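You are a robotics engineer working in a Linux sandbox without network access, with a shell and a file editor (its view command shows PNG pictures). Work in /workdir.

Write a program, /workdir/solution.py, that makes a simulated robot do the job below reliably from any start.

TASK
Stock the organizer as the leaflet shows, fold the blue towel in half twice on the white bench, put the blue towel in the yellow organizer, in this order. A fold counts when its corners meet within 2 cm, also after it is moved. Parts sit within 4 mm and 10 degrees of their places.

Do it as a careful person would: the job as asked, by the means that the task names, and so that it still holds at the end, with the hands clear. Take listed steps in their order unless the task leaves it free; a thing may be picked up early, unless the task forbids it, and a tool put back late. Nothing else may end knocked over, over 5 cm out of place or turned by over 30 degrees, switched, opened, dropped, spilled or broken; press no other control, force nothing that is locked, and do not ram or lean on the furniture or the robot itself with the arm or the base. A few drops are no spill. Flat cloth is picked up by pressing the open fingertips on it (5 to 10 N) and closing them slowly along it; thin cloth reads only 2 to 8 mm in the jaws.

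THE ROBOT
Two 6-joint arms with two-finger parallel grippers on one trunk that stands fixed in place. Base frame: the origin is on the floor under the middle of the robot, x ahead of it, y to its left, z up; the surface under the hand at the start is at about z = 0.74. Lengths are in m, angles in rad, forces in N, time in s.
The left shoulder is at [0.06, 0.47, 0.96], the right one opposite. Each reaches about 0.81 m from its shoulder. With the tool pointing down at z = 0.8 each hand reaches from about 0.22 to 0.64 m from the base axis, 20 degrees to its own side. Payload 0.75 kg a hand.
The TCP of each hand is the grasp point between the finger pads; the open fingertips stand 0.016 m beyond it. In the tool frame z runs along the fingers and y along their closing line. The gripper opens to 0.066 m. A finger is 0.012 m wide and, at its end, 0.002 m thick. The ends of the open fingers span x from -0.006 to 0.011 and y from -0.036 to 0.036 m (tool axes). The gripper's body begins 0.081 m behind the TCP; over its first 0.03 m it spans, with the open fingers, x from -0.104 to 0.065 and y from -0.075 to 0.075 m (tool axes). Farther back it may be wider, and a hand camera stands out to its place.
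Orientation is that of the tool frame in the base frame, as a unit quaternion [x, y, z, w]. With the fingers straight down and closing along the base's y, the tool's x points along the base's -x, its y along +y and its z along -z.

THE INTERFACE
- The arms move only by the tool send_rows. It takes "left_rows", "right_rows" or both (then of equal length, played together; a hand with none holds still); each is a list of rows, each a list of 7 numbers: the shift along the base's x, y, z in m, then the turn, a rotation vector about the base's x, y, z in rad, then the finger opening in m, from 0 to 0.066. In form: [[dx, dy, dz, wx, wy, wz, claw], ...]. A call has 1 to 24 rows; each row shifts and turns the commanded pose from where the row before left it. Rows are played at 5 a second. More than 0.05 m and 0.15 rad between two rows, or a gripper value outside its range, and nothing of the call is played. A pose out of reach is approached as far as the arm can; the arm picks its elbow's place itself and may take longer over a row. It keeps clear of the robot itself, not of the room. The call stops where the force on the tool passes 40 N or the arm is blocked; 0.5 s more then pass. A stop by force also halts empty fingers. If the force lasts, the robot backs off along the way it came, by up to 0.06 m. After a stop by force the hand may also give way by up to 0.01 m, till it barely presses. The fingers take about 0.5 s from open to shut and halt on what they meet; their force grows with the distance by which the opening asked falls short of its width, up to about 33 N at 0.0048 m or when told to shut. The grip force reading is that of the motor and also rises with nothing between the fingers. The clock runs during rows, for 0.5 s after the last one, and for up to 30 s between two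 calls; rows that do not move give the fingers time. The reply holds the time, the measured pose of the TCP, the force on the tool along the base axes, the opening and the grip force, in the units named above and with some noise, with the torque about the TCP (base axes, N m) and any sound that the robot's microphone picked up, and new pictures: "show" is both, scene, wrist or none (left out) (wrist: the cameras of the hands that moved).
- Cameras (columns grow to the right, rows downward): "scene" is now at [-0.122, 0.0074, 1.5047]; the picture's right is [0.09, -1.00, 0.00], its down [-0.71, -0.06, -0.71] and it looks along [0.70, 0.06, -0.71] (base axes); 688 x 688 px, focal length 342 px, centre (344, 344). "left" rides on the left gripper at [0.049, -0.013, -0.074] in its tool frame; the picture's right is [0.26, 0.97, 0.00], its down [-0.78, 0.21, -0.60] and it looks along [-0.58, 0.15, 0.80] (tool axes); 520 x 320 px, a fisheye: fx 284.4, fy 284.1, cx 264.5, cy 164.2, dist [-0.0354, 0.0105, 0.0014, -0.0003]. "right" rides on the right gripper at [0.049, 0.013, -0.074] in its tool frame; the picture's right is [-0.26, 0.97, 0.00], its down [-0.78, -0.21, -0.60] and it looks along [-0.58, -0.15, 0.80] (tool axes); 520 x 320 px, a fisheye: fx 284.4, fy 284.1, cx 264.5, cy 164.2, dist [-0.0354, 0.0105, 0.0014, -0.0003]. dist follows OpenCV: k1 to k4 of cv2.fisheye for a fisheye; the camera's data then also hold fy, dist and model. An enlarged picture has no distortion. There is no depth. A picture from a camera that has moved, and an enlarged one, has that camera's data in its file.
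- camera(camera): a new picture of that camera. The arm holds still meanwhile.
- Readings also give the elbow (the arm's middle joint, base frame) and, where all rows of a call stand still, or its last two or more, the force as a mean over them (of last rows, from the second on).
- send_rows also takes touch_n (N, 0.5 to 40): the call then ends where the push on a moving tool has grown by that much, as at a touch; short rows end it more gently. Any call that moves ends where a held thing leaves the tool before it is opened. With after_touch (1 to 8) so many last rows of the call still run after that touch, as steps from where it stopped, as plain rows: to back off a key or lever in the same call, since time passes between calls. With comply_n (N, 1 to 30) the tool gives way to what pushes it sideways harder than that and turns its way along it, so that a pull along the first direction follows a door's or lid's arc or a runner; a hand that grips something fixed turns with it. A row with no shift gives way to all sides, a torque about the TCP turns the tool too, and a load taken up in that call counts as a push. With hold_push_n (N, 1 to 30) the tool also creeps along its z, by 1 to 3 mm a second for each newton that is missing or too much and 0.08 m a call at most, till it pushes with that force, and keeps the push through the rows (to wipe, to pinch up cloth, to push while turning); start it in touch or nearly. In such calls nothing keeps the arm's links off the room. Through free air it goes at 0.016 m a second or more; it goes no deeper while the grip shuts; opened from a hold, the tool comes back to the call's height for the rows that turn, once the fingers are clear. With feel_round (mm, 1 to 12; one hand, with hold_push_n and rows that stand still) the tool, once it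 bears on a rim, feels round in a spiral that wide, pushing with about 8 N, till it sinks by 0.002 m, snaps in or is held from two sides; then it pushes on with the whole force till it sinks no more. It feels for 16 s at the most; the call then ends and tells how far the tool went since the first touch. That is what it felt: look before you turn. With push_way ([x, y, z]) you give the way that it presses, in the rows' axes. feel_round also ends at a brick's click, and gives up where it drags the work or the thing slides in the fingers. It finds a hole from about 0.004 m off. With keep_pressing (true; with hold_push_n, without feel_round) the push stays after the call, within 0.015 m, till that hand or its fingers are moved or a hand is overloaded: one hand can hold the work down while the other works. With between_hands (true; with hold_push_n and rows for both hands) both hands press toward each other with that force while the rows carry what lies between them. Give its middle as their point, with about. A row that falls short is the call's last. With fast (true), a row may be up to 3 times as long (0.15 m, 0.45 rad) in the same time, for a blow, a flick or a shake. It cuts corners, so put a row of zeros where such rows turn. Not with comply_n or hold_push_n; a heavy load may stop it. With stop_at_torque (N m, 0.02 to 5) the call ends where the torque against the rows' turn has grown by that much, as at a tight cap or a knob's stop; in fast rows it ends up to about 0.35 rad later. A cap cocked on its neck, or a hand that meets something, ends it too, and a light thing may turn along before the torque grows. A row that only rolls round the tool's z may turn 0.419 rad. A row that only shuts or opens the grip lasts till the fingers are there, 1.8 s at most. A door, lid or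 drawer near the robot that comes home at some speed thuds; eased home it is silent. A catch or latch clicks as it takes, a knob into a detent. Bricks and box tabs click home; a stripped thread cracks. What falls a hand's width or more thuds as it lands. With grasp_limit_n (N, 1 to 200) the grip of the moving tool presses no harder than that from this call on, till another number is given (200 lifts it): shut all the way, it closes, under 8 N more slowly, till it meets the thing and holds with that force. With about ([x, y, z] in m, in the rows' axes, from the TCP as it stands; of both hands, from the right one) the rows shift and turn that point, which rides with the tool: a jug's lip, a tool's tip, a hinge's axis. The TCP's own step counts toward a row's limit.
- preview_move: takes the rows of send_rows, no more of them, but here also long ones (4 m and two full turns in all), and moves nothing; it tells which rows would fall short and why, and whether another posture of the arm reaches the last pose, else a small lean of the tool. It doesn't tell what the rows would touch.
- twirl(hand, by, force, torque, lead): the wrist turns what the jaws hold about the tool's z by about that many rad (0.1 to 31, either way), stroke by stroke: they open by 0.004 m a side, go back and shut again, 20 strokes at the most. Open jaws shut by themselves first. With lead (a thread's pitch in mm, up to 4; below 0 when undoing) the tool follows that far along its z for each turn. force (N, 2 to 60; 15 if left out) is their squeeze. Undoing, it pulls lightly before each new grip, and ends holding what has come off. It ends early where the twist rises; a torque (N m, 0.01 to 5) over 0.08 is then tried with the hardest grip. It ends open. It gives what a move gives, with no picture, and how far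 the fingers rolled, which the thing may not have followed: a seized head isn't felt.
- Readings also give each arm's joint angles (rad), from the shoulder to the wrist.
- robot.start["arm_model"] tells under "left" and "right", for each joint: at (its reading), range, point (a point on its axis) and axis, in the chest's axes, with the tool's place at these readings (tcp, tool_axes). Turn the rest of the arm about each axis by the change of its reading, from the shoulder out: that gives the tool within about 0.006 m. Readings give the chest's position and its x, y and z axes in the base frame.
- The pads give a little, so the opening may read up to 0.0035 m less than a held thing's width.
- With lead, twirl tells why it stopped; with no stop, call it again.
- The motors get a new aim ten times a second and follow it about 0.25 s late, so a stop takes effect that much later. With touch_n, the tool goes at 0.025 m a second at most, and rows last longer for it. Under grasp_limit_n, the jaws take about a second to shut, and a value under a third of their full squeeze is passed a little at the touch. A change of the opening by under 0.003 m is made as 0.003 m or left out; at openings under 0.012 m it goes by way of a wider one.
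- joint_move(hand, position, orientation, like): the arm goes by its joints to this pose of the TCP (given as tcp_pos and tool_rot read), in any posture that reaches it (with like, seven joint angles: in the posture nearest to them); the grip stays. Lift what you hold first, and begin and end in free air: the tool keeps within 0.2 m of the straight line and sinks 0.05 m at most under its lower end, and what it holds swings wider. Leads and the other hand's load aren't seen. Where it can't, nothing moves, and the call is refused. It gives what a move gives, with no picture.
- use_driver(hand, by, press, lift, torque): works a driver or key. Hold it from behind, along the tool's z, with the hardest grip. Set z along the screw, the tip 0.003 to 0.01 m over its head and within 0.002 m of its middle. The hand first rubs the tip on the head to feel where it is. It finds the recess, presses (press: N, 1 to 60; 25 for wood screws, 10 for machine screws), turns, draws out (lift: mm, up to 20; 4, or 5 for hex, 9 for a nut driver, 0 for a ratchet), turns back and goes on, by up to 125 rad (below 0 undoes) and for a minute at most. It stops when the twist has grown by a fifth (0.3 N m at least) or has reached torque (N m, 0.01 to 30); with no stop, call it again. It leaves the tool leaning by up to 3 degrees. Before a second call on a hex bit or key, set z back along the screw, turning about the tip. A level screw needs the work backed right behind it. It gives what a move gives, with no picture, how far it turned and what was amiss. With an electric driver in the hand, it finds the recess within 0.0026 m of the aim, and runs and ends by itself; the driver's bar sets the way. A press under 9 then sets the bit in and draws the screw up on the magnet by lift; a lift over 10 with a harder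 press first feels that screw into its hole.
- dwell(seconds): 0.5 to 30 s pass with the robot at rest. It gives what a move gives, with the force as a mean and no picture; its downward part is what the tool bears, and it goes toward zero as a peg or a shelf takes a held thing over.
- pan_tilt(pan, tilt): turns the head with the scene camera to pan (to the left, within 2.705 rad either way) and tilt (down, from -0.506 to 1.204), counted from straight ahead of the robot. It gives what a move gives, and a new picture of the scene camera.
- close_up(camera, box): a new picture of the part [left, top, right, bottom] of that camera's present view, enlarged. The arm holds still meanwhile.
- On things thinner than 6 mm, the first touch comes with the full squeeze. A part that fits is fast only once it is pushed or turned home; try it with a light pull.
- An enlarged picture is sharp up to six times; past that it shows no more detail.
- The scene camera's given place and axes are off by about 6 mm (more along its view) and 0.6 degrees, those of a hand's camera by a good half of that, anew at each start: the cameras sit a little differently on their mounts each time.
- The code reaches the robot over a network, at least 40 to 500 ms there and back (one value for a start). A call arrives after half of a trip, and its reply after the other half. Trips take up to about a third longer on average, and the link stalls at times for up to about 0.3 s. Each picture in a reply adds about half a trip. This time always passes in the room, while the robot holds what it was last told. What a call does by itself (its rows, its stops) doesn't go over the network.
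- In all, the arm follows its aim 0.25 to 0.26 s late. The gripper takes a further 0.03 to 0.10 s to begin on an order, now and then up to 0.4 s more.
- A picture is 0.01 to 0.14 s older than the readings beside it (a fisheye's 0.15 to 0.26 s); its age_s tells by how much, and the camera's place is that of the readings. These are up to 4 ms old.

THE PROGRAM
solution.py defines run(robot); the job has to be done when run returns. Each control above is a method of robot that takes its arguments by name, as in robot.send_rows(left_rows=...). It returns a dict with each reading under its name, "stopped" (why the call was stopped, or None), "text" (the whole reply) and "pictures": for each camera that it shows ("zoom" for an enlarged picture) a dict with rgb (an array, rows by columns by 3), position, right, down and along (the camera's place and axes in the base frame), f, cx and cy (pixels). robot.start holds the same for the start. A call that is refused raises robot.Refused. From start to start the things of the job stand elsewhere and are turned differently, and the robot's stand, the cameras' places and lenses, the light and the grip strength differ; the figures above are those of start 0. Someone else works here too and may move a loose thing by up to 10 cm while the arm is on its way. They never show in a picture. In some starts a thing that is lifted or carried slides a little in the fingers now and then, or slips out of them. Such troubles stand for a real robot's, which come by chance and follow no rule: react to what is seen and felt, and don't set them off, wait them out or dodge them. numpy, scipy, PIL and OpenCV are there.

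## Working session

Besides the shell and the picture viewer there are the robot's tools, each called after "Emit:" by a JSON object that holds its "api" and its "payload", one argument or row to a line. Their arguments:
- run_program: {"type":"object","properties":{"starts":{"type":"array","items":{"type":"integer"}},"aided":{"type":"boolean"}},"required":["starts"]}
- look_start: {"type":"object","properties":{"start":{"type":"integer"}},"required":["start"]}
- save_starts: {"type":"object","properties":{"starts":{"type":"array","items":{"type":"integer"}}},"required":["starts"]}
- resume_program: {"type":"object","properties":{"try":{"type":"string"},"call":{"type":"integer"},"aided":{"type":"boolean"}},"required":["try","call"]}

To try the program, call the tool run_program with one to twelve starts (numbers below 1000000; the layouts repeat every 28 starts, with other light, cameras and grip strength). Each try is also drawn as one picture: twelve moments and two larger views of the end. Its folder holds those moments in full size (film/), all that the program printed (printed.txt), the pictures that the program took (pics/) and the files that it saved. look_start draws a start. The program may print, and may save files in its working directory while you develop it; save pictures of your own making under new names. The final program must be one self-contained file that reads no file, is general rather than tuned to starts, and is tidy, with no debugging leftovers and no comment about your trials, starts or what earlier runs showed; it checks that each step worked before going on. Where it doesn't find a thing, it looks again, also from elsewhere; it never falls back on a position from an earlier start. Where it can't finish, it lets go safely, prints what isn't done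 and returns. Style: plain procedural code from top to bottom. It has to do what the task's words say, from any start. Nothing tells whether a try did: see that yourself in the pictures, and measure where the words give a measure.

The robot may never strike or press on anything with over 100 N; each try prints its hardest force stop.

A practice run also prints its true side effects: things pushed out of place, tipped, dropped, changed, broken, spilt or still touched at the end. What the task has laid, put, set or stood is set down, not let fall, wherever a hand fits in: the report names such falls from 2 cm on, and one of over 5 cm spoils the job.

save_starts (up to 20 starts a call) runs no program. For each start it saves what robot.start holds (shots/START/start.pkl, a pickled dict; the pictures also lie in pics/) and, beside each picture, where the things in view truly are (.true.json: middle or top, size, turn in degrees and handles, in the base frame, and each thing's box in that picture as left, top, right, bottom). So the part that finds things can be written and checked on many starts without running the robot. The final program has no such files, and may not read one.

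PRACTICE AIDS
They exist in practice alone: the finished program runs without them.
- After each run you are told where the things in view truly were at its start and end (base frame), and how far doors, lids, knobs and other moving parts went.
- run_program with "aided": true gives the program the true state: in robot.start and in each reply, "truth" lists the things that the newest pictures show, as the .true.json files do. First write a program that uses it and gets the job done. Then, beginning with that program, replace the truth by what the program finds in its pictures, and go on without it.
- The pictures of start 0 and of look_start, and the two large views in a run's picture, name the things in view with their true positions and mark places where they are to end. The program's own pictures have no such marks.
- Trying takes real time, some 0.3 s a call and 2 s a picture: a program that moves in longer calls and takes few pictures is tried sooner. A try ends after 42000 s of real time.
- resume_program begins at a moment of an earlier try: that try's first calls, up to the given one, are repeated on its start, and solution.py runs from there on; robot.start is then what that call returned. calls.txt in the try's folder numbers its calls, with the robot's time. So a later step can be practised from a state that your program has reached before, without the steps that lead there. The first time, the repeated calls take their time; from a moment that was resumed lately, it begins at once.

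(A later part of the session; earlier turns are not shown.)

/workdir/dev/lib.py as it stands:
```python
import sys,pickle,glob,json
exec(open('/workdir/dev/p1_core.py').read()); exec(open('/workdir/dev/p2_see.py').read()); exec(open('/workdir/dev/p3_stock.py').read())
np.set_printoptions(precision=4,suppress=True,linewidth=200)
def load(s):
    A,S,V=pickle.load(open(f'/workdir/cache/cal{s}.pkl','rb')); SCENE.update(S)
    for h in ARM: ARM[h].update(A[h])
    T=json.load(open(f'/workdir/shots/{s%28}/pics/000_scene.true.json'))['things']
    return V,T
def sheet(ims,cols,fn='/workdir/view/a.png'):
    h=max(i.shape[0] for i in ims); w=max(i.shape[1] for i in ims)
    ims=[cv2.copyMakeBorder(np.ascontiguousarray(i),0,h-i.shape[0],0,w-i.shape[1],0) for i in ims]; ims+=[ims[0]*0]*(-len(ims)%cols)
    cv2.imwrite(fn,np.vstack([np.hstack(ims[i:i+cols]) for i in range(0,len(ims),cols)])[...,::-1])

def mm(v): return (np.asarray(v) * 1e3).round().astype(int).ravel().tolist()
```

```bash
cd /workdir; cat dev/p4_slide.py; cat dev/x_dev.py; cat dev/e9.py; cat dev/sv.py; cat dev/v31.py
```

```text
# ---------------------------------------------------------------- making room on the bench

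ASIDE = {'left': (np.array([0.3, 0.6, 0.93]), tool(0.3)), 'right': (np.array([0.27, -0.47, 0.97]), tool(0.3))}
EASY_REACH = 0.56            # a more stretched arm reads its own friction as a high force
SPIN = 0.028                 # pushed this far (m) beside its centre of mass, the organizer turns by 1 rad per m


def cross(a, b):
    return a[..., 0] * b[..., 1] - a[..., 1] * b[..., 0]


def low_tip(axes):
    """The lowest point of the fingertips, in the tool's axes."""
    return np.stack(np.broadcast_arrays(0.002 + 0.006 * np.clip(-axes[..., 2, 0] / 0.1, -1, 1), 0, TIP), -1)


def strain(hand, positions, axes):
    return np.maximum(norm(positions - HAND * axes[..., 2] - SHOULDER[hand]) - EASY_REACH, 0)


def stand_aside(robot):
    """Takes the empty hands out of the scene camera's view of the bench's middle."""
    for _ in range(2):
        paths = {}
        for hand in ARM:
            position, axes = tcp(hand)
            if norm(position - ASIDE[hand][0]) > 0.04 and 'tip' not in ARM[hand]:
                clear = position + max(0.92 - position[2], 0) * (UP - 0.5 * axes[:, 2] * [1, 1, 0]), axes
                paths[hand] = line(hand, (position, axes), clear, 0.048) + line(hand, clear, ASIDE[hand], 0.048)
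        if paths:
            follow(robot, paths)


def leaflet_gap(points):
    behind, aside = np.moveaxis((points[..., :2] - LEAFLET['pose'][:2]) @ rot_z(LEAFLET['pose'][2])[:2, :2], -1, 0)
    return np.maximum(-behind, np.abs(aside) - 0.21)


def organizer_corners(poses=None):
    return on_organizer(HALF_ORGANIZER * [[1, 1], [-1, -1], [1, -1], [-1, 1]], BENCH, poses)[..., :2]


def organizer_weight():
    """The organizer's centre of mass, in its own axes."""
    seated = in_state('seated')
    masses = np.array([0.5] + [140 * nipple['radius'] * nipple['length'] for nipple in seated])
    return masses @ ([(-0.035, 0)] + [nipple['place'] for nipple in seated]) / masses.sum()


def possible_pushes():
    """Pushes with the open fingertips on each side of the organizer. Yields their poses and the organizer's along them."""
    weight, gone = organizer_weight(), np.arange(0, 0.42, 0.003)
    for side in np.arange(4) * np.pi / 2:
        normal, across = heading(side), heading(side + np.pi / 2)
        half = HALF_ORGANIZER @ np.abs(across) - 0.042
        for place in np.r_[np.linspace(-half, half, 9), weight @ across + np.array([-0.012, 0, 0.012])]:
            yaws = ORGANIZER['pose'][2] + gone * (weight @ across - place) / SPIN
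            centres = on_organizer(weight, 0)[:2] + 0.003 * (np.cumsum(heading(yaws + side), 1).T - heading(yaws[0] + side))
            poses = np.column_stack([centres - rot_z(yaws)[:, :2, :2] @ weight, yaws])
            touches = on_organizer(place * across - HALF_ORGANIZER * normal, BENCH + 0.006, poses)
            steps = np.unique(np.searchsorted(np.cumsum(norm(np.diff(touches, axis=0))), np.arange(0, 0.4, 0.014))[:-1])
            for lean in (0.5, 0.8):
                axes = tool(yaws[steps] + side, lean)
                yield touches[steps] - np.einsum('nij,nj->ni', axes, low_tip(axes)), axes, poses[steps]


def best_push(cost):
    """The hand and the path of the push that lowers a cost of the organizer's pose the most, or None."""
    corners, heights = organizer_corners(), widened(height_map(), 0.004)
    room = min(leaflet_gap(corners).min() - 0.005, 0.015), min(bench_margin(corners).min() - 0.003, -0.03)
    best = (cost(ORGANIZER['pose'][None])[0] - 0.012, None)
    for positions, axes, poses in possible_pushes():
        corners, start = organizer_corners(poses), positions[0] - 0.022 * unit(axes[0, :, 2] * [1, 1, 0])
        doubt = 0.025 * np.abs(poses[:, 2] - poses[0, 2])
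        free = (leaflet_gap(corners).min(1) > room[0] + doubt) & (bench_margin(corners).min(1) > room[1] + doubt)
        crowded = max(sunk(heights, gripper_points(OPEN), start, axes[0]), 0)
        for hand in ARM:
            fine = np.cumprod(free & reaches(hand, positions, axes) & reaches(hand, start, axes[0])) > 0
            costs = cost(poses) + doubt + 0.3 * (strain(hand, positions, axes) + crowded) + 10 * ~fine
            if costs.min() < best[0] and leaflet_gap(start - 0.15 * axes[0, :, 2]) > 0.06:
                best = (costs.min(), (hand, [(start, axes[0])] + list(zip(positions, axes))[:np.argmin(costs) + 1], poses[np.argmin(costs)]))
    return best[1]


def find_organizer_again(robot, near):
    stand_aside(robot)
    for half in (0.3, 0.45):
        pose = find_organizer(scene_look(robot, near, half))
        if pose is not None:
            return place_organizer(pose)
    raise GiveUp('the organizer is not to be seen')


def slide_organizer(robot, cost, enough, tries):
    """Pushes the organizer till the cost of its pose is low enough. Returns the poses that it was pushed from."""
    left_behind = []
    for _ in range(tries):
        push = best_push(cost) if cost(ORGANIZER['pose'][None])[0] > enough else None
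        if push is None:
            break
        hand, path, expected = push
        if travel(robot, hand, path[0], height_map(), grip=OPEN):
            left_behind.append(ORGANIZER['pose'])
            follow(robot, {hand: path[1:]})
            log('  pushed', hand, mm(tcp(hand)[0] - path[0][0]), mm(tcp(hand)[0] - path[-1][0]), ARM[hand]['force'])
            position, axes = tcp(hand)
            move(robot, hand, position - 0.025 * axes[:, 2], axes)
        before = ORGANIZER['pose']  #dev
        find_organizer_again(robot, (ORGANIZER['pose'][:2] + expected[:2]) / 2)
        log('  slid', mm(ORGANIZER['pose'] - before), 'of', mm(expected - before), 'now', ORGANIZER['pose'], 'left', mm(organizer_corners()[:, 1].max()))
    return left_behind


def make_room(robot):
    """Slides the organizer to the right, so that both hands reach the free part of the bench. Returns the way back."""
    def cost(poses):
        in_the_way = np.maximum(organizer_corners(poses)[..., 1].max(1) + 0.09, 0)
        too_far = np.maximum(poses[:, 0] + TRAY[0] * np.cos(poses[:, 2]) - 0.57, 0)
        return in_the_way * (1 + np.abs(wrap(4 * poses[:, 2])) / 3) + 0.5 * too_far

    return slide_organizer(robot, cost, 0.05, 5)[::-1]


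def slide_back(robot, way_back):
    """Slides the organizer back through these poses. Tells whether it ends near the last."""
    for goal in way_back:
        def cost(poses):
            return norm(poses[:, :2] - goal[:2]) + 0.12 * np.abs(wrap(poses[:, 2] - goal[2]))

        slide_organizer(robot, cost, 0.03, 4 if goal is way_back[-1] else 1)
    return not way_back or cost(ORGANIZER['pose'][None])[0] < 0.05

import pickle, os, time, json
LOG=[]; TRUTH={}
_note=note
def note(reply):
    if reply.get('truth'):
        for t in reply['truth']:
            if 'nipple' not in t['name'] and 'centre' in t: TRUTH[t['name']]=t
        TRUTH['all']=reply['truth']
    if 'time' in reply: TRUTH['time']=reply['time']
    return _note(reply)
def log(*a):
    with open('log.txt','a') as f: print('%.0f'%TRUTH.get('time',0),*a,file=f)
np.set_printoptions(precision=4,suppress=True,linewidth=200)
def start_no(): return int(os.getcwd().split('start')[-1].split('_')[0])
def cached_calibrate(robot):
    note(robot.start); fn='/workdir/cache/cal%d.pkl'%start_no()
    if os.path.exists(fn):
        follow(robot, {hand: line(hand, tcp(hand), parked(hand), 0.045) for hand in ARM})
        pic = note(robot.pan_tilt(pan=0.08, tilt=0.85))['pictures']['scene']
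        A,S,V=pickle.load(open(fn,'rb')); SCENE.update(S); SCENE['picture']=pic
        for h in ARM: ARM[h]['error']=A[h]['error']; ARM[h]['fingers']=A[h]['fingers']
        return V
    t0=time.time(); V=calibrate(robot); log('cal',time.time()-t0,[len(V[h]) for h in V],SCENE['error'],[ARM[h]['error'] for h in ARM])
    pickle.dump((ARM,SCENE,V),open(fn,'wb')); pickle.dump(TRUTH,open(fn.replace('cal','truth'),'wb'))
    follow(robot, {hand: line(hand, tcp(hand), (tcp(hand)[0]+[0,0,0.1],tool(0)), 0.045) for hand in ARM})
    follow(robot, {hand: line(hand, tcp(hand), parked(hand), 0.045) for hand in ARM})
    return V
def corners(): return np.array(TRUTH['blue towel']['own_corners'])

_send=send
def send(robot,commands,grips,**o):
    t0=TRUTH.get('time',0); r=_send(robot,commands,grips,**o); n=len(next(iter(commands.values())))
    if n<5 and r['time']-t0>5.5 and not o.get('hold_push_n') and not o.get('touch_n'): log('  SLOW %.1f'%(r['time']-t0),r['text'][:260].replace('\n',' | '))
    if r['stopped']: log('  STOP',r['stopped'][11:82],r['left_wrist_force'],r['right_wrist_force'])
    return r
SHOT=[0]
def truth_box():
    o=TRUTH['yellow organizer']; a=np.radians(o['yaw']+90)
    return {'middle':np.array(o['centre'][:2]),'yaw':a}
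KEPT=[0]
def keep(tag,hand,view,nipple,held=None):
    cam={k:v for k,v in view.items() if k not in('colour','classes')}
    pickle.dump(dict(tag=tag,hand=hand,cam=cam,mount=ARM[hand]['camera']|{'rgb':None},pose=tcp(hand),width=ARM[hand]['width'],k=NIPPLES.index(nipple) if False else [n is nipple for n in NIPPLES].index(True),held=held,nipples=[dict(n) for n in NIPPLES],org=ORGANIZER['pose'],white=dict(WHITE),truth=TRUTH.get('all')),open('k%03d_%s.pkl'%(KEPT[0],tag),'wb')); KEPT[0]+=1
def log_truth():
    out=[]
    for n in NIPPLES:
        T=[t for t in TRUTH.get('all',[]) if t['name'].startswith(n['kind']) and abs(t['size'][2]-n['length'])<0.003]
        out.append(n['state'][:2]+(':%d/%d'%(1e3*norm(np.array(T[0]['centre'])-n['middle']),T[0]['tilt']) if T and n['middle'] is not None else ''))
    log('TRUTH',*out)
def begin(robot):
    V = cached_calibrate(robot)
    for h in ARM: ARM[h]['camera'] = mounted(hand_view(robot, h), tcp(h))
    WHITE.update(scene=white_of(SCENE['bench']), left=white_of(V['left']), right=white_of(V['right']))
    find_bench([read_view(c, 'scene') for c in SCENE['bench']])
    H = cv2.dilate(ARM['right']['fingers'].astype(np.uint8), np.ones((5, 5)))
    return [read_view(c, 'right', H) for c in V['right']]
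def keep_views(views):
    pickle.dump(dict(views=[{k:v for k,v in w.items() if k not in('colour','classes')}|{'seen':w['colour'][...,3]>0.5} for w in views],nipples=[dict(n) for n in NIPPLES],org=ORGANIZER['pose'],white=dict(WHITE),top=dict(TOP),truth=TRUTH.get('all')),open('s%03d.pkl'%KEPT[0],'wb'))
def experiment(robot): pass
LIMIT=[1e9]
_follow=follow
def follow(robot,paths,grip=None,**o):
    if TRUTH.get('time',0)>LIMIT[0]: LIMIT[0]=1e9; raise GiveUp('time limit')
    return _follow(robot,paths,grip,**o)

_seat = seat; DROPPED = []
def seat(robot, hand, nipple, held, axes):
    k = [n is nipple for n in NIPPLES].index(True)
    if k in {3: (4, 10), 4: (1, 7), 9: (11,)}.get(start_no(), ()) and k not in DROPPED:
        DROPPED.append(k); p, A = tcp(hand); foot = point_of(hand, foot_of(nipple, held)); lift(robot, hand, 0.02)
        A2 = A @ rot_y(0.55 if A[2, 2] < -0.95 else 0.55); move(robot, hand, foot + 0.014 * UP - A2 @ foot_of(nipple, held), A2); log('DROP')
        hold_still(robot, hand, [OPEN] * 4); return let_go_of(robot, hand, nipple, 'lost')
    return _seat(robot, hand, nipple, held, axes)
def run(robot):
    views = begin(robot); LIMIT[0] = 620
    try: stock_organizer(robot, views)
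    except GiveUp as e: log('GIVEUP', e)
    log_truth(); keep('final', 'right', scene_look(robot, (0.5, -0.1), 0.35), NIPPLES[0])
    pickle.dump((ARM, SCENE, NIPPLES, ORGANIZER, LEAFLET, TOP, WHITE), open('state.pkl', 'wb'))
exec(open('/workdir/dev/kv.py').read().split("if __name__")[0])
for f in ('p4_slide','p5_towel'): exec(open(f'/workdir/dev/{f}.py').read())
log=print; mm=lambda v,d=0:np.round(np.array(v)*1e3).astype(int).ravel().tolist()
def state(r):
    A,S,N,O,L,T,W=pickle.load(open(f'/workdir/runs/{r}/state.pkl','rb'))
    for h in ARM: ARM[h].update(A[h])
    SCENE.update(S); LEAFLET.update(L); TOP.update(T); WHITE.update(W)
def sload(fn):
    state(fn.split('/')[0]); K=pickle.load(open('/workdir/runs/'+fn,'rb')); WHITE.update(K['white']); ORGANIZER['pose']=K['org']; TOP.update(K['top'])
    for n,m in zip(NIPPLES,K['nipples']): n.update(m)
    K['V']=[read_view(v,'scene' if v['rgb'].shape[1]!=520 else ('right' if v['pos'][1]<0 else 'left'),~v['seen']) for v in K['views']]
    K['T']=[[t for t in K['truth'] if t['name'].startswith(n['kind']) and abs(t['size'][2]-n['length'])<0.003] for n in NIPPLES]
    return K
def show(K,size=640,more=()):
    ims=[]
    for v in K['V']:
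        k=size/max(v['rgb'].shape[:2]); im=cv2.resize(v['rgb'],None,fx=k,fy=k,interpolation=cv2.INTER_AREA)
        for n in NIPPLES:
            if n['state']!='lost': draw_nipple(im,v,n,n['middle'],n['axis'],(255,0,0),k)
        for n,T in zip(NIPPLES,K['T']):
            if T and (n['state']=='lost' or norm(np.array(T[0]['centre'])-n['middle'])>0.015):
                u=(project(v,np.array(T[0]['centre']))*k).astype(int); cv2.circle(im,tuple(map(int,u)),14,(0,200,0),1)
        ims.append(im)
    return ims
exec(open('/workdir/dev/sv.py').read())
ims=[]
for fn in sys.argv[1:]:
    K=sload(fn); print(fn,len(K['V']),[n['name'] for n in NIPPLES if n['state']=='lost'],LEAFLET,TOP['edges']); find_nipples(K['V'],['standing','lying']); ims+=show(K)[:3]
sheet(ims,3)
```

```bash
cd /workdir; cat dev/p6_fold.py; cat dev/e28.py; cat dev/x_towel.py
```

```text
# ---------------------------------------------------------------- folding the towel

# By the number of layers: how far from its sides the towel is pinched, and how far the hands part again as it hangs.
INSET, TAUT = {1: 0.016, 2: 0.02}, {1: 0.01, 2: 0.003}


def lies_as(outline, shares):
    """The corners of the towel, if it lies flat with these shares of its sides ahead and across. Else None."""
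    corners, missing, crooked = fit_sides(outline)
    log('   fit', shares, corners is not None and (mm(side_lengths(corners)), mm(missing), mm(crooked), mm(corners[0])))
    if crooked < 0.008 and missing.max() < 0.016:
        for sides in (SIDES[::-1], SIDES):
            if np.abs(side_lengths(corners) - np.tile((sides * shares)[::-1], 2) - 0.003).max() < 0.0135:
                return corners
    return None


def folded_once(robot):
    """The corners of the towel, if it lies folded in half with its ends meeting at the near side. Else None."""
    corners = lies_as(look_at_towel(robot), [0.5, 1])
    return corners if corners is not None and all(norm(spread_at(robot, corners, k)) < 0.015 for k in (0, 3)) else None


def folded_twice(robot):
    """Whether the towel lies folded in four with its corners meeting at the near left. Halves that lie askew widen the near side."""
    corners = lies_as(look_at_towel(robot), [0.5, 0.5])
    if corners is None:
        return False
    near, _, far, _ = side_lengths(corners)
    return norm(np.maximum(spread_at(robot, corners, 3), [near - far, 0])) < 0.0175


def side_grip(hand, point, along, opening, lean=0):
    """A hand's pinch on this point near the towel's side. Or None."""
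    for yaw in bearing(-SIDE[hand] * along) + SIDE[hand] * np.array([0, 0.15, 0.3]):
        pose = level_tips(hand, at(point, CLOTH + 0.001), yaw, lean, 0.95)
        if pose is not None:
            return {'pose': pose, 'yaw': yaw, 'lean': np.arcsin(pose[1][:2, 2] @ heading(yaw)), 'opening': opening, 'drift': (0, 0)}
    return None


def flat_half(outline):
    """If the towel is spread and its near or far half lies flat: the middles of its sides, its length and its breadth. Else None."""
    corners = sorted(outline_corners(outline), key=lambda corner: corner['point'][0])
    for pair in ({'right': right, 'left': left} for right in corners for left in corners if left is not right):
        length, breadth = SIDES[::-1] if edge_length(pair) < 0.309 else SIDES
        inward = frame_of(pair)[1] * np.sign(frame_of(pair)[1] @ (centre_of(outline) - pair['right']['point']))
        within = length / 2 + 0.02 - (outline - pair['right']['point']) @ inward
        if (abs(turn_for(pair)) > 0.5 or abs(edge_length(pair) - breadth + 0.002) > 0.012 or within.min() > 0.065 - length / 2
                or area_of(outline) < (0.87 if inward[0] > 0 else 0.96) * SIDES.prod()):
            continue
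        half = outline[within > 0]
        found, missing, crooked = fit_sides(np.vstack([half, half + 2 * within[within > 0, None] * inward]))
        ends = [0, 3] if inward[0] > 0 else [1, 2]
        log('   half', ends, mm(edge_length(pair)), crooked < 1 and (mm(missing[ends]), mm(crooked)), mm(np.ptp(within)))
        if crooked < 0.0075 and missing[ends].max() < 0.02:
            for hand, point in zip(('right', 'left'), found[ends]):
                side = outline[np.argmin(norm(outline - point - length / 2 * inward))]
                pair[hand] = {'point': point + (length / 2 + 0.002) * unit(side - point)}
            return pair, length, breadth
    return None


def middle_grips(pair, layers):
    """Both hands' pinches on the line between two points of the towel's sides. Or None."""
    along, ahead = frame_of(pair)
    nearer = {'left': 0.001, 'right': 0.001 if layers == 1 else np.interp(edge_length(pair), [0.148, 0.16], [0.003, -0.003])}
    for leans in ([(0, 0)], [(0.25, 0.6), (0.25, 0.72), (0.35, 0.72)])[layers - 1]:
        grips = {hand: side_grip(hand, pair[hand]['point'] - SIDE[hand] * INSET[layers] * along - nearer[hand] * ahead, along, 0.05, lean)
                 for hand, lean in zip(('left', 'right'), leans)}
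        if all(grips.values()) and hands_gap(grips['left']['pose'], grips['right']['pose']) > 0.02:
            return grips
    return None


def fold_across(robot, pair, length, layers):
    """Lifts the towel by the line between the middles of its sides and lays both halves down with their ends toward the robot.
    Tells whether it did."""
    along, grips = frame_of(pair)[0], middle_grips(pair, layers)
    for hand, camera in hover(robot, grips).items():
        beyond = edge_in(camera, pair[hand]['point'], bearing(SIDE[hand] * along), CLOTH + 0.002 * (hand == 'right' and layers == 2))
        shift, (position, axes) = np.clip(beyond or 0, -0.006, 0.012) * SIDE[hand] * along, grips[hand]['pose']
        pair[hand]['point'], grips[hand]['pose'] = pair[hand]['point'] + shift, (position + at(shift, 0), axes)
        dump(camera, 'side_' + hand[0]); log('   side edge', hand, beyond and mm(beyond), mm(pair[hand]['point']))
    if layers == 2: log('  first', gathers(True))  #dev
    if layers == 1:
        gather(robot, grips, 12)
    if (layers == 2 and not gather_twofold(robot, grips)) or not all(map(holds_cloth, ARM)):
        let_go(robot, [hand for hand in ARM if 'tip' in ARM[hand]], 0.05)
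        return False
    if layers == 2: log('  gathered', gathers())  #dev
    log('   middle', layers, *[mm(tips(hand) - at(pair[hand]['point'], BENCH)) for hand in ARM], [round(float(ARM[hand]['lean']), 2) for hand in ARM], mm(span()), mm(edge_length(pair)), [ARM[hand]['width'] for hand in ARM])
    peek(robot, 'pinched', list(ARM) if layers > 1 else (), at_=at((pair['left']['point'] + pair['right']['point']) / 2, CLOTH), half=0.2)
    lay_by_crease(robot, pair, edge_length(pair) - 2 * INSET[layers] + TAUT[layers], length / 2 - 0.005, 0.45 * (layers - 1))
    return True


def lay_by_crease(robot, pair, width, hang, pitch):
    """Lifts the towel, which the hands hold so wide apart on the crease between two points, and lays it down with its ends toward the robot."""
    along, y = frame_of(pair)[0], fold_corner()[1] + edge_length(pair) / 2
    ends, end = {hand: tips(hand)[:2] + SIDE[hand] * along * (width - span()) / 2 for hand in ARM}, near_edge(y) + 0.03 + hang
    held = lead_cloth(robot, {hand: [[*ends[hand], BENCH + z, bearing(-SIDE[hand] * along)] for z in (0.04, hang + 0.015)] for hand in ARM}, 0.025)
    log('    span', mm(span()), mm(width), ARM['left']['width'])
    peek(robot, 'hang', at_=at((ends['left'] + ends['right']) / 2, 0.83), half=0.2)
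    if not held or not lay_over_edge(robot, hang, width, y, end, pitch):
        return drop_out(robot)
    peek(robot, 'landed', at_=np.array([end - 0.08, y, 0.75]), half=0.2)
    open_along(robot, np.array([1, 0]))
    leave_cloth(robot, list(ARM))
    TOWEL.update(middle=np.array([end - hang / 2, y]), loose=np.pi)


def open_along(robot, way):
    """Opens both hands while they go on a little way, which leaves the cloth lying."""
    send(robot, {hand: [(share * at(0.012 * way, 0.004), DOWN) for share in (0, 0.2, 0.6, 1, 1)] for hand in ARM},
         {hand: [0.012, 0.035, 0.05, 0.06] for hand in ARM})


def curling(hand, point, inward, side, bite, roll, lean=0):
    """The grip on an edge: the finger on one side rests on the towel, the other comes up to it along the bench. Or None."""
    yaw, opening = wrap(bearing(inward) - side * np.pi / 2), bite + 0.014
    pose = level_tips(hand, at(point + (bite - opening / 2) * inward, CLOTH + 0.001), yaw, lean, 0.95)
    return pose and {'pose': rolled(pose, yaw, side * roll), 'yaw': yaw, 'lean': np.arcsin(pose[1][:2, 2] @ heading(yaw)), 'opening': opening,
                     'drift': opening / 2 * inward}


def side_middles(corners):
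    return {'right': {'point': corners[:2].mean(0)}, 'left': {'point': corners[2:].mean(0)}}


def fold_again(robot, corners, length, breadth):
    """Turns the folded towel so that its open side faces left, and folds it across. Tells whether it did."""
    axis = bearing(corners[3] + corners[2] - corners[0] - corners[1])
    for _ in range(4):
        if abs(axis) > 0.3 or middle_grips(side_middles(corners), 2) is None:
            if not wheel(robot, corners.mean(0), axis, 0.1, fold_corner() + [length / 2 - 0.03, breadth / 2 - 0.005], -axis - 0.03):
                return False
            TOWEL['loose'] = np.pi / 2
        elif fold_across(robot, side_middles(corners), length, 2):
            return True
        corners = lies_as(look_at_towel(robot), [1, 0.5])
        snap('turned'); log('  TURNED', true_gaps(), corners is not None)
        if corners is None:
            break
        axis = bearing(corners[1] + corners[2] - corners[0] - corners[3])
    return False


def open_towel(robot, outline, state):
    """Does one thing toward laying the towel flat: spreads it from two corners, pulls it in, drags it by a corner or shakes it out."""
    (score, pair), folded = best_pair(outline), TOWEL['loose'] is not None
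    enough = 0.28 * 0.7 ** len(state['drags']) * np.interp(area_of(outline) / SIDES.prod(), [0.55, 0.8], [1, 0.3])
    state['tries'] += 1
    if score < 0.28 and np.sum(outline[:, 0] < TOP['edges'][0] + 0.012) > 12 and state['pulls'] < 2:
        snap('pull %.2f' % score)
        state['pulls'] += 1
        if pull_in(robot, outline):
            return
    drag = plan_drag(outline, state['drags']) if score < enough and not folded else None
    if state['tries'] > 7 + 3 * (score > 0.4) or (drag is None and score < 0.06):
        snap('shake %.2f' % score)
        shake_out(robot, outline)
        state.update(drags=[], tries=0, pulls=0)
    elif drag is not None:
        snap('drag %.2f' % score, [(drag['corner']['point'], drag['end'])])
        if not drag_towel(robot, drag):
            return
        state['drags'] = [(rot_z(drag['turn'])[:2, :2] @ way, 0.6 * weight) for way, weight in state['drags'] + [(-unit(drag['body']), 1.6)]]
    else:
        snap('pair %.2f' % score, [(pair['right']['point'], pair['left']['point'])])
        if not spread_towel(robot, pair, take_top_corner if folded else take_corner):
            return
        state.update(drags=[], pulls=0)
    TOWEL['missed'].clear()


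def fold_towel(robot):
    """Opens the towel and folds it twice, till the folds come out right. Tells whether they did."""
    state, failed = {'drags': [], 'tries': 0, 'pulls': 0}, 0
    while TOWEL['steps'] < 110:
        TOWEL['steps'] += 1
        outline = look_at_towel(robot)
        log('LOOK', 'area %.2f' % (area_of(outline) / SIDES.prod()))
        flat = flat_half(outline)
        if flat is None or middle_grips(flat[0], 1) is None or failed > 1:
            failed = 0
            open_towel(robot, outline, state)
            continue
        snap('fold')
        if not fold_across(robot, *flat[:2], 1):
            failed += 1
            continue
        state.update(tries=0)
        half = folded_once(robot)
        snap('F1'); log('FOLD1', true_gaps(), half is not None)
        if half is not None and fold_again(robot, half, flat[2], flat[1] / 2):
            good = folded_twice(robot)
            snap('F2'); log('FOLD2', spread4(), true_gaps(), good)
            if good:
                return True
    return False


# ---------------------------------------------------------------- putting the towel away

TRAY, HALF_TRAY = np.array([0.055, 0]), np.array([0.106, 0.123])


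def tray_entry():
    """The heading over the tray's nearest free wall, and how far that wall is from the tray's middle."""
    walls = ((-np.pi / 2, HALF_TRAY[1]), (np.pi, HALF_TRAY[0]), (np.pi / 2, HALF_TRAY[1]))
    return min(((wrap(ORGANIZER['pose'][2] + way), half) for way, half in walls), key=lambda wall: abs(wall[0] + np.pi / 2))


def turn_to(robot, outline, front, goal, place):
    """Shoves the folded towel to a place, with the side that faces the heading front toward the heading goal.
    Returns its outline and that side's heading."""
    for _ in range(3):
        middle, _, _, angle = box_of(outline)
        front += wrap(4 * (angle - front)) / 4
        turn = wrap(goal - front)
        if abs(turn) < 0.22 and norm(place - middle) < 0.035:
            break
        if not any(shove(robot, middle, middle + share * (place - middle), turn) for share in (1, 0.7, 0.4, 0)):
            shove(robot, middle, place, 0)
            turn = 0
        outline, front = look_at_towel(robot), front + turn
        log('  TURNED', true_gaps(), box_of(outline))
    return outline, front + wrap(4 * (box_of(outline)[3] - front)) / 4


def crease_grip(point, front, bite=0.02):
    return curling('right', point, -heading(front), 1, bite, 0.2)


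def take_crease(robot, outline, front):
    """Takes the folded towel by the very edge of the crease that faces this heading. Tells whether it holds it."""
    middle, way = box_of(outline)[0], heading(front)
    point = middle + ((outline - middle) @ way)[np.abs(cross(way, outline - middle)) < 0.01].max() * way
    for bite in (0.02, 0.027):
        grip = crease_grip(point, front, bite)
        beyond = grip and edge_in(hover(robot, {'right': grip})['right'], point, front, CLOTH + 0.005)
        log('   crease', beyond)
        point = point + (beyond or 0) * way
        grip = crease_grip(point, front, bite)
        if beyond is not None and grip and close_on_cloth(robot, {'right': grip}, 8, 0.006):
            return True
    return False


def draw_into_tray(robot, depth):
    """Draws the held towel, which is so deep, over the wall into the tray and lets go."""
    (entry, half), tray = tray_entry(), on_organizer(TRAY + [0.012, 0], 0)[:2]
    peek(robot, 'T1', ['right'])
    end = min(depth / 2 - 0.01, half - 0.045)
    stations = ((-half - 0.027, 0.8), (-0.05, 0.8), (end, 0.78), (end, FLOOR + 0.014))
    lead_cloth(robot, {'right': [[*tips('right')[:2], 0.785, ARM['right']['yaw']]]
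                       + [[*(tray + along * heading(entry)), z, entry + np.pi / 2] for along, z in stations]}, 0.02)
    peek(robot, 'T3', ['right'])
    let_go(robot, ['right'], 0.036)
    TOWEL.update(middle=tray, loose=entry + 3 * np.pi / 4)


def beyond_tray(outline):
    """How far the outline reaches over the tray's walls."""
    return (np.abs(in_organizer(outline) - TRAY) - HALF_TRAY).max()


def put_towel_in(robot):
    """Puts the folded towel, whose last crease faces ahead, in the tray. Tells whether it lies within the walls."""
    front, outline = 0, look_at_towel(robot)
    for _ in range(6):
        (entry, half), tray, middle = tray_entry(), on_organizer(TRAY, 0)[:2], box_of(outline)[0]
        if beyond_tray(outline) < 0.006:
            return True
        if beyond_tray(middle[None]) < -0.03:
            shove(robot, middle, tray, 0, FLOOR + 0.002)
        else:
            if organizer_gap(outline).min() > -0.02:
                place = tray - (half + 0.125) * heading(entry)
                while crease_grip(place + 0.11 * heading(entry) + [0.02, 0.02], entry) is None and place[0] > 0.4:
                    place = place - [0.01, 0]
                outline, front = turn_to(robot, outline, front, entry, place)
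                snap('staged')
                TOWEL['loose'] = front + 3 * np.pi / 4
            front += wrap(4 * (box_of(outline)[3] - front)) / 4
            if take_crease(robot, outline, front):
                draw_into_tray(robot, np.ptp(outline @ heading(front)))
        outline = look_at_towel(robot)
        snap('T', mid=(0.52, -0.15)); log('PUT', true_gaps(), box_of(outline), mm(beyond_tray(outline)))
    return beyond_tray(outline) < 0.006


def folded_in_tray(robot):
    """Whether the towel's corners still meet."""
    outline = look_at_towel(robot)
    corners = fit_sides(outline)[0]
    if corners is None or not 0.85 < area_of(outline) / SIDES.prod() * 4 < 1.2:
        return False
    return norm(spread_at(robot, corners, np.argmax(corners @ heading(TOWEL['loose'])), FLOOR + 0.002)) < 0.0195

def run(robot):
    begin(robot); LIMIT[0] = TRUTH['time'] + 560; k = (0, 1, 2, 3, 4, 6, 7, 8, 9, 13, 21, 23).index(start_no())
    log('PAR', PAR)
    try:
        look_over_bench(robot); back = make_room(robot)
        for n in NIPPLES: n.update(state='seated', middle=seat_of(n), axis=UP)
        TOP['towel'] = False; TOP['heights'] = widened(height_map(), 0.012)
        while fold_towel(robot):
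            if LIMIT[0] - TRUTH['time'] < 60: LIMIT[0] = TRUTH['time'] + 60
            ok = put_towel_in(robot); log('IN', ok, spread4()); corner_dumps(robot, 'Tc')
            inspect(robot, tc().mean(0)[:2], bearing(TOWEL['middle'] - tc().mean(0)[:2]), 'T', ['right', 'left'])
    except GiveUp as e: log('GIVEUP', e)
    look_away(robot)

def mm(v, d=0): return ((np.asarray(v) * 1e3).round(d) if d else (np.asarray(v) * 1e3).round().astype(int)).ravel().tolist()
OFFS = []
def tc(): return corners() + (at(np.median(OFFS, 0), 0) if OFFS else 0)
def learn_offset(outline):
    C = outline_corners(outline)
    for p in corners():
        c = min(C, key=lambda c: norm(c['point'] - p[:2]))
        if p[2] < 0.7425 and abs(c['angle'] - 1.57) < 0.3 and norm(c['point'] - p[:2]) < 0.018: OFFS.append(c['point'] - 0.001 * c['inward'] - p[:2])
def nearest_true(p):
    if 'blue towel' not in TRUTH: return ''
    k = np.argmin(norm(tc() - p)); return 'c%d%s' % (k, str(mm(tc()[k] - p)).replace(' ', ''))
def true_gaps():
    if 'blue towel' not in TRUTH: return ''
    T = tc(); return ' '.join('%d-%d%s' % (j, i, str(mm(T[j] - T[i])).replace(' ', '')) for i in range(4) for j in range(4) if (T[i][2], i) < (T[j][2], j) and norm(T[i] - T[j]) < 0.07)
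def snap(tag,arrows=(),mid=(0.52,0.2),half=0.33):
    cam=TOWEL['camera']; g=level_grid(mid,half,0.001,0.743); im=sample(cam,g)[::-1,::-1,::-1].copy()
    px=lambda q:(int((mid[1]+half-q[1])*1e3),int((mid[0]+half-q[0])*1e3)); T=TRUTH.get('blue towel')
    for k,p in enumerate(tc() if T else []):
        u=px(on_level(cam['pos'],unit(p-cam['pos']),0.743))
        cv2.circle(im,u,3,(0,0,255),1); cv2.putText(im,'%d:%d'%(k,round((p[2]-0.74)*1e3)),(u[0]+5,u[1]),0,0.7,(0,0,255),2)
    for a,b in arrows: cv2.arrowedLine(im,px(a),px(b),(0,160,0),2,tipLength=0.08)
    cv2.putText(im,'s%d.%d %s'%(start_no(),SHOT[0],tag),(5,36),0,1.2,(0,100,0),3)
    cv2.imwrite('top%02d.png'%SHOT[0],im); dump(cam,tag,'top%02d.pkl'%SHOT[0]); SHOT[0]+=1
    log('TOP',SHOT[0]-1,tag,T and T['lies_open'],T and mm(tc()))
def dump(cam,tag,fn=None,**more):
    if fn is None: fn='w%03d_%s.pkl'%(KEPT[0],tag); KEPT[0]+=1
    T=TRUTH.get('blue towel')
    pickle.dump(dict(more,arm={h:{k:v for k,v in ARM[h].items() if k in ('tip','yaw','lean','pitch','inner','grip','slack')} for h in ARM},cam=cam,tag=tag,truth=T,tc=T and tc(),top={k:v for k,v in TOP.items() if k not in ("towel","heights")},org=dict(ORGANIZER),leaf=dict(LEAFLET),pose={h:tcp(h) for h in ARM},tips={h:tips(h) for h in ARM if 'tip' in ARM[h]}),open(fn,'wb'))
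def wide(robot, tag, z=0.9):
    cam = scene_zoom(robot, at(fold_corner() + [0.07, 0.16], z), 0.25); dump(cam, tag); log('  ', tag, mm(tc()) if 'blue towel' in TRUTH else '', [ARM[h]['width'] for h in ARM], true_gaps())
```

```bash
cd /workdir; cat dev/kv.py; ls runs/024_start3/ runs/024_start4 runs/024_start9 | head -150; df -h /workdir | tail -1
```

```text
# kv.py RUN_start idx... : overlay the believed nipple and holes on kept views
exec(open('/workdir/dev/lib.py').read())
def kload(fn):
    K=pickle.load(open(fn,'rb')); WHITE.update(K['white']); ORGANIZER['pose']=K['org']
    for n,m in zip(NIPPLES,K['nipples']): n.update(m)
    K['view']=read_view(K['cam'],K['hand'],covered(mounted(K['cam'],K['pose']),finger_hulls(K['width']),2)) if K['cam']['rgb'].shape[0]<600 else read_view(K['cam'],'scene'); K['n']=NIPPLES[K['k']]; return K
def poly(im,cam,P,col,k,closed=True): cv2.polylines(im,[(((project(cam,P)+.5)*k-.5)*16).astype(np.int32)],closed,col,1,cv2.LINE_AA,4)
def draw_nipple(im,cam,n,mid,ax,col,k):
    F=nipple_axes(cam['pos'],mid,ax)[0]; h=n['length']/2; R=n['radius']
    for r in (ring(h,R,range(0,360,10)),ring(h,n['bore'],range(0,360,10)),ring(-h,R,range(0,360,10))): poly(im,cam,mid+np.array(r)@F,col,k)
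    for a in (-84,84): poly(im,cam,mid+np.array([ring(z,R,[a])[0] for z in np.linspace(-h,h,8)])@F,col,k,False)
def picture(K,k=1.5,held=None,org=None):
    cam=K['view']; im=cv2.resize((255*(cam['rgb']/255.)**0.7).astype(np.uint8),None,fx=k,fy=k,interpolation=cv2.INTER_CUBIC); n=K['n']; p,A=K['pose']; held=K['held'] if held is None else held
    for m in NIPPLES: poly(im,cam,on_organizer(m['place']+m['hole']*heading(np.linspace(0,6.283,40)).T,BLOCK,org),(0,0,255),k)
    if held is not None: draw_nipple(im,cam,n,p+A@held[0],A@held[1],(0,255,0),k)
    elif n['middle'] is not None: draw_nipple(im,cam,n,n['middle'],n['axis'],(255,0,0),k)
    return im
if __name__=='__main__' and sys.argv[0].endswith('kv.py'):
    ims=[]
    for i in sys.argv[2:]:
        fn=glob.glob(f'/workdir/runs/{sys.argv[1]}/k{int(i):03d}_*')[0]; im=picture(kload(fn)); cv2.putText(im,fn.split('/')[-1],(5,20),0,.7,(255,0,0),2); ims.append(im)
    sheet(ims,2)
runs/024_start3/:
calls.txt
film.png
k000_look.pkl
k001_over.pkl
k002_over.pkl
k003_look.pkl
k004_over.pkl
k005_over.pkl
k006_over.pkl
k007_look.pkl
k008_over.pkl
k009_over.pkl
k010_over.pkl
k011_look.pkl
k012_over.pkl
k013_over.pkl
k014_look.pkl
k015_look.pkl
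k016_over.pkl
k017_over.pkl
k018_look.pkl
k019_over.pkl
k020_look.pkl
k021_over.pkl
k022_look.pkl
k023_over.pkl
k024_look.pkl
k025_over.pkl
k026_final.pkl
log.txt
printed.txt
s015.pkl
s018.pkl
s024.pkl
solution.py
state.pkl

runs/024_start4:
calls.txt
film.png
k000_look.pkl
k001_over.pkl
k002_over.pkl
k003_over.pkl
k004_look.pkl
k005_look.pkl
k006_over.pkl
k007_over.pkl
k008_look.pkl
k009_over.pkl
k010_over.pkl
k011_look.pkl
k012_over.pkl
k013_over.pkl
k014_over.pkl
k015_over.pkl
k016_look.pkl
k017_over.pkl
k018_look.pkl
k019_over.pkl
k020_over.pkl
k021_look.pkl
k022_look.pkl
k023_look.pkl
k024_look.pkl
k025_look.pkl
k026_look.pkl
k027_over.pkl
k028_final.pkl
log.txt
printed.txt
s005.pkl
s016.pkl
s022.pkl
s023.pkl
s024.pkl
s025.pkl
s026.pkl
s028.pkl
solution.py
state.pkl

runs/024_start9:
calls.txt
film.png
k000_look.pkl
k001_over.pkl
k002_over.pkl
k003_look.pkl
k004_over.pkl
k005_over.pkl
k006_look.pkl
k007_over.pkl
k008_over.pkl
k009_over.pkl
k010_look.pkl
k011_over.pkl
k012_over.pkl
k013_over.pkl
k014_over.pkl
k015_look.pkl
k016_over.pkl
k017_look.pkl
k018_over.pkl
k019_over.pkl
k020_over.pkl
k021_look.pkl
k022_over.pkl
k023_over.pkl
k024_over.pkl
k025_over.pkl
k026_over.pkl
k027_look.pkl
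k028_over.pkl
k029_over.pkl
k030_look.pkl
k031_over.pkl
k032_over.pkl
k033_over.pkl
k034_over.pkl
k035_over.pkl
k036_over.pkl
k037_over.pkl
k038_over.pkl
k039_over.pkl
k040_look.pkl
k041_over.pkl
k042_over.pkl
k043_over.pkl
k044_look.pkl
k045_over.pkl
k046_over.pkl
k047_over.pkl
k048_look.pkl
k049_over.pkl
k050_over.pkl
k051_over.pkl
k052_over.pkl
k053_look.pkl
k054_look.pkl
k055_look.pkl
k056_final.pkl
log.txt
printed.txt
s054.pkl
s055.pkl
solution.py
state.pkl
/dev/vda        252G   15G   67G  19% /
```

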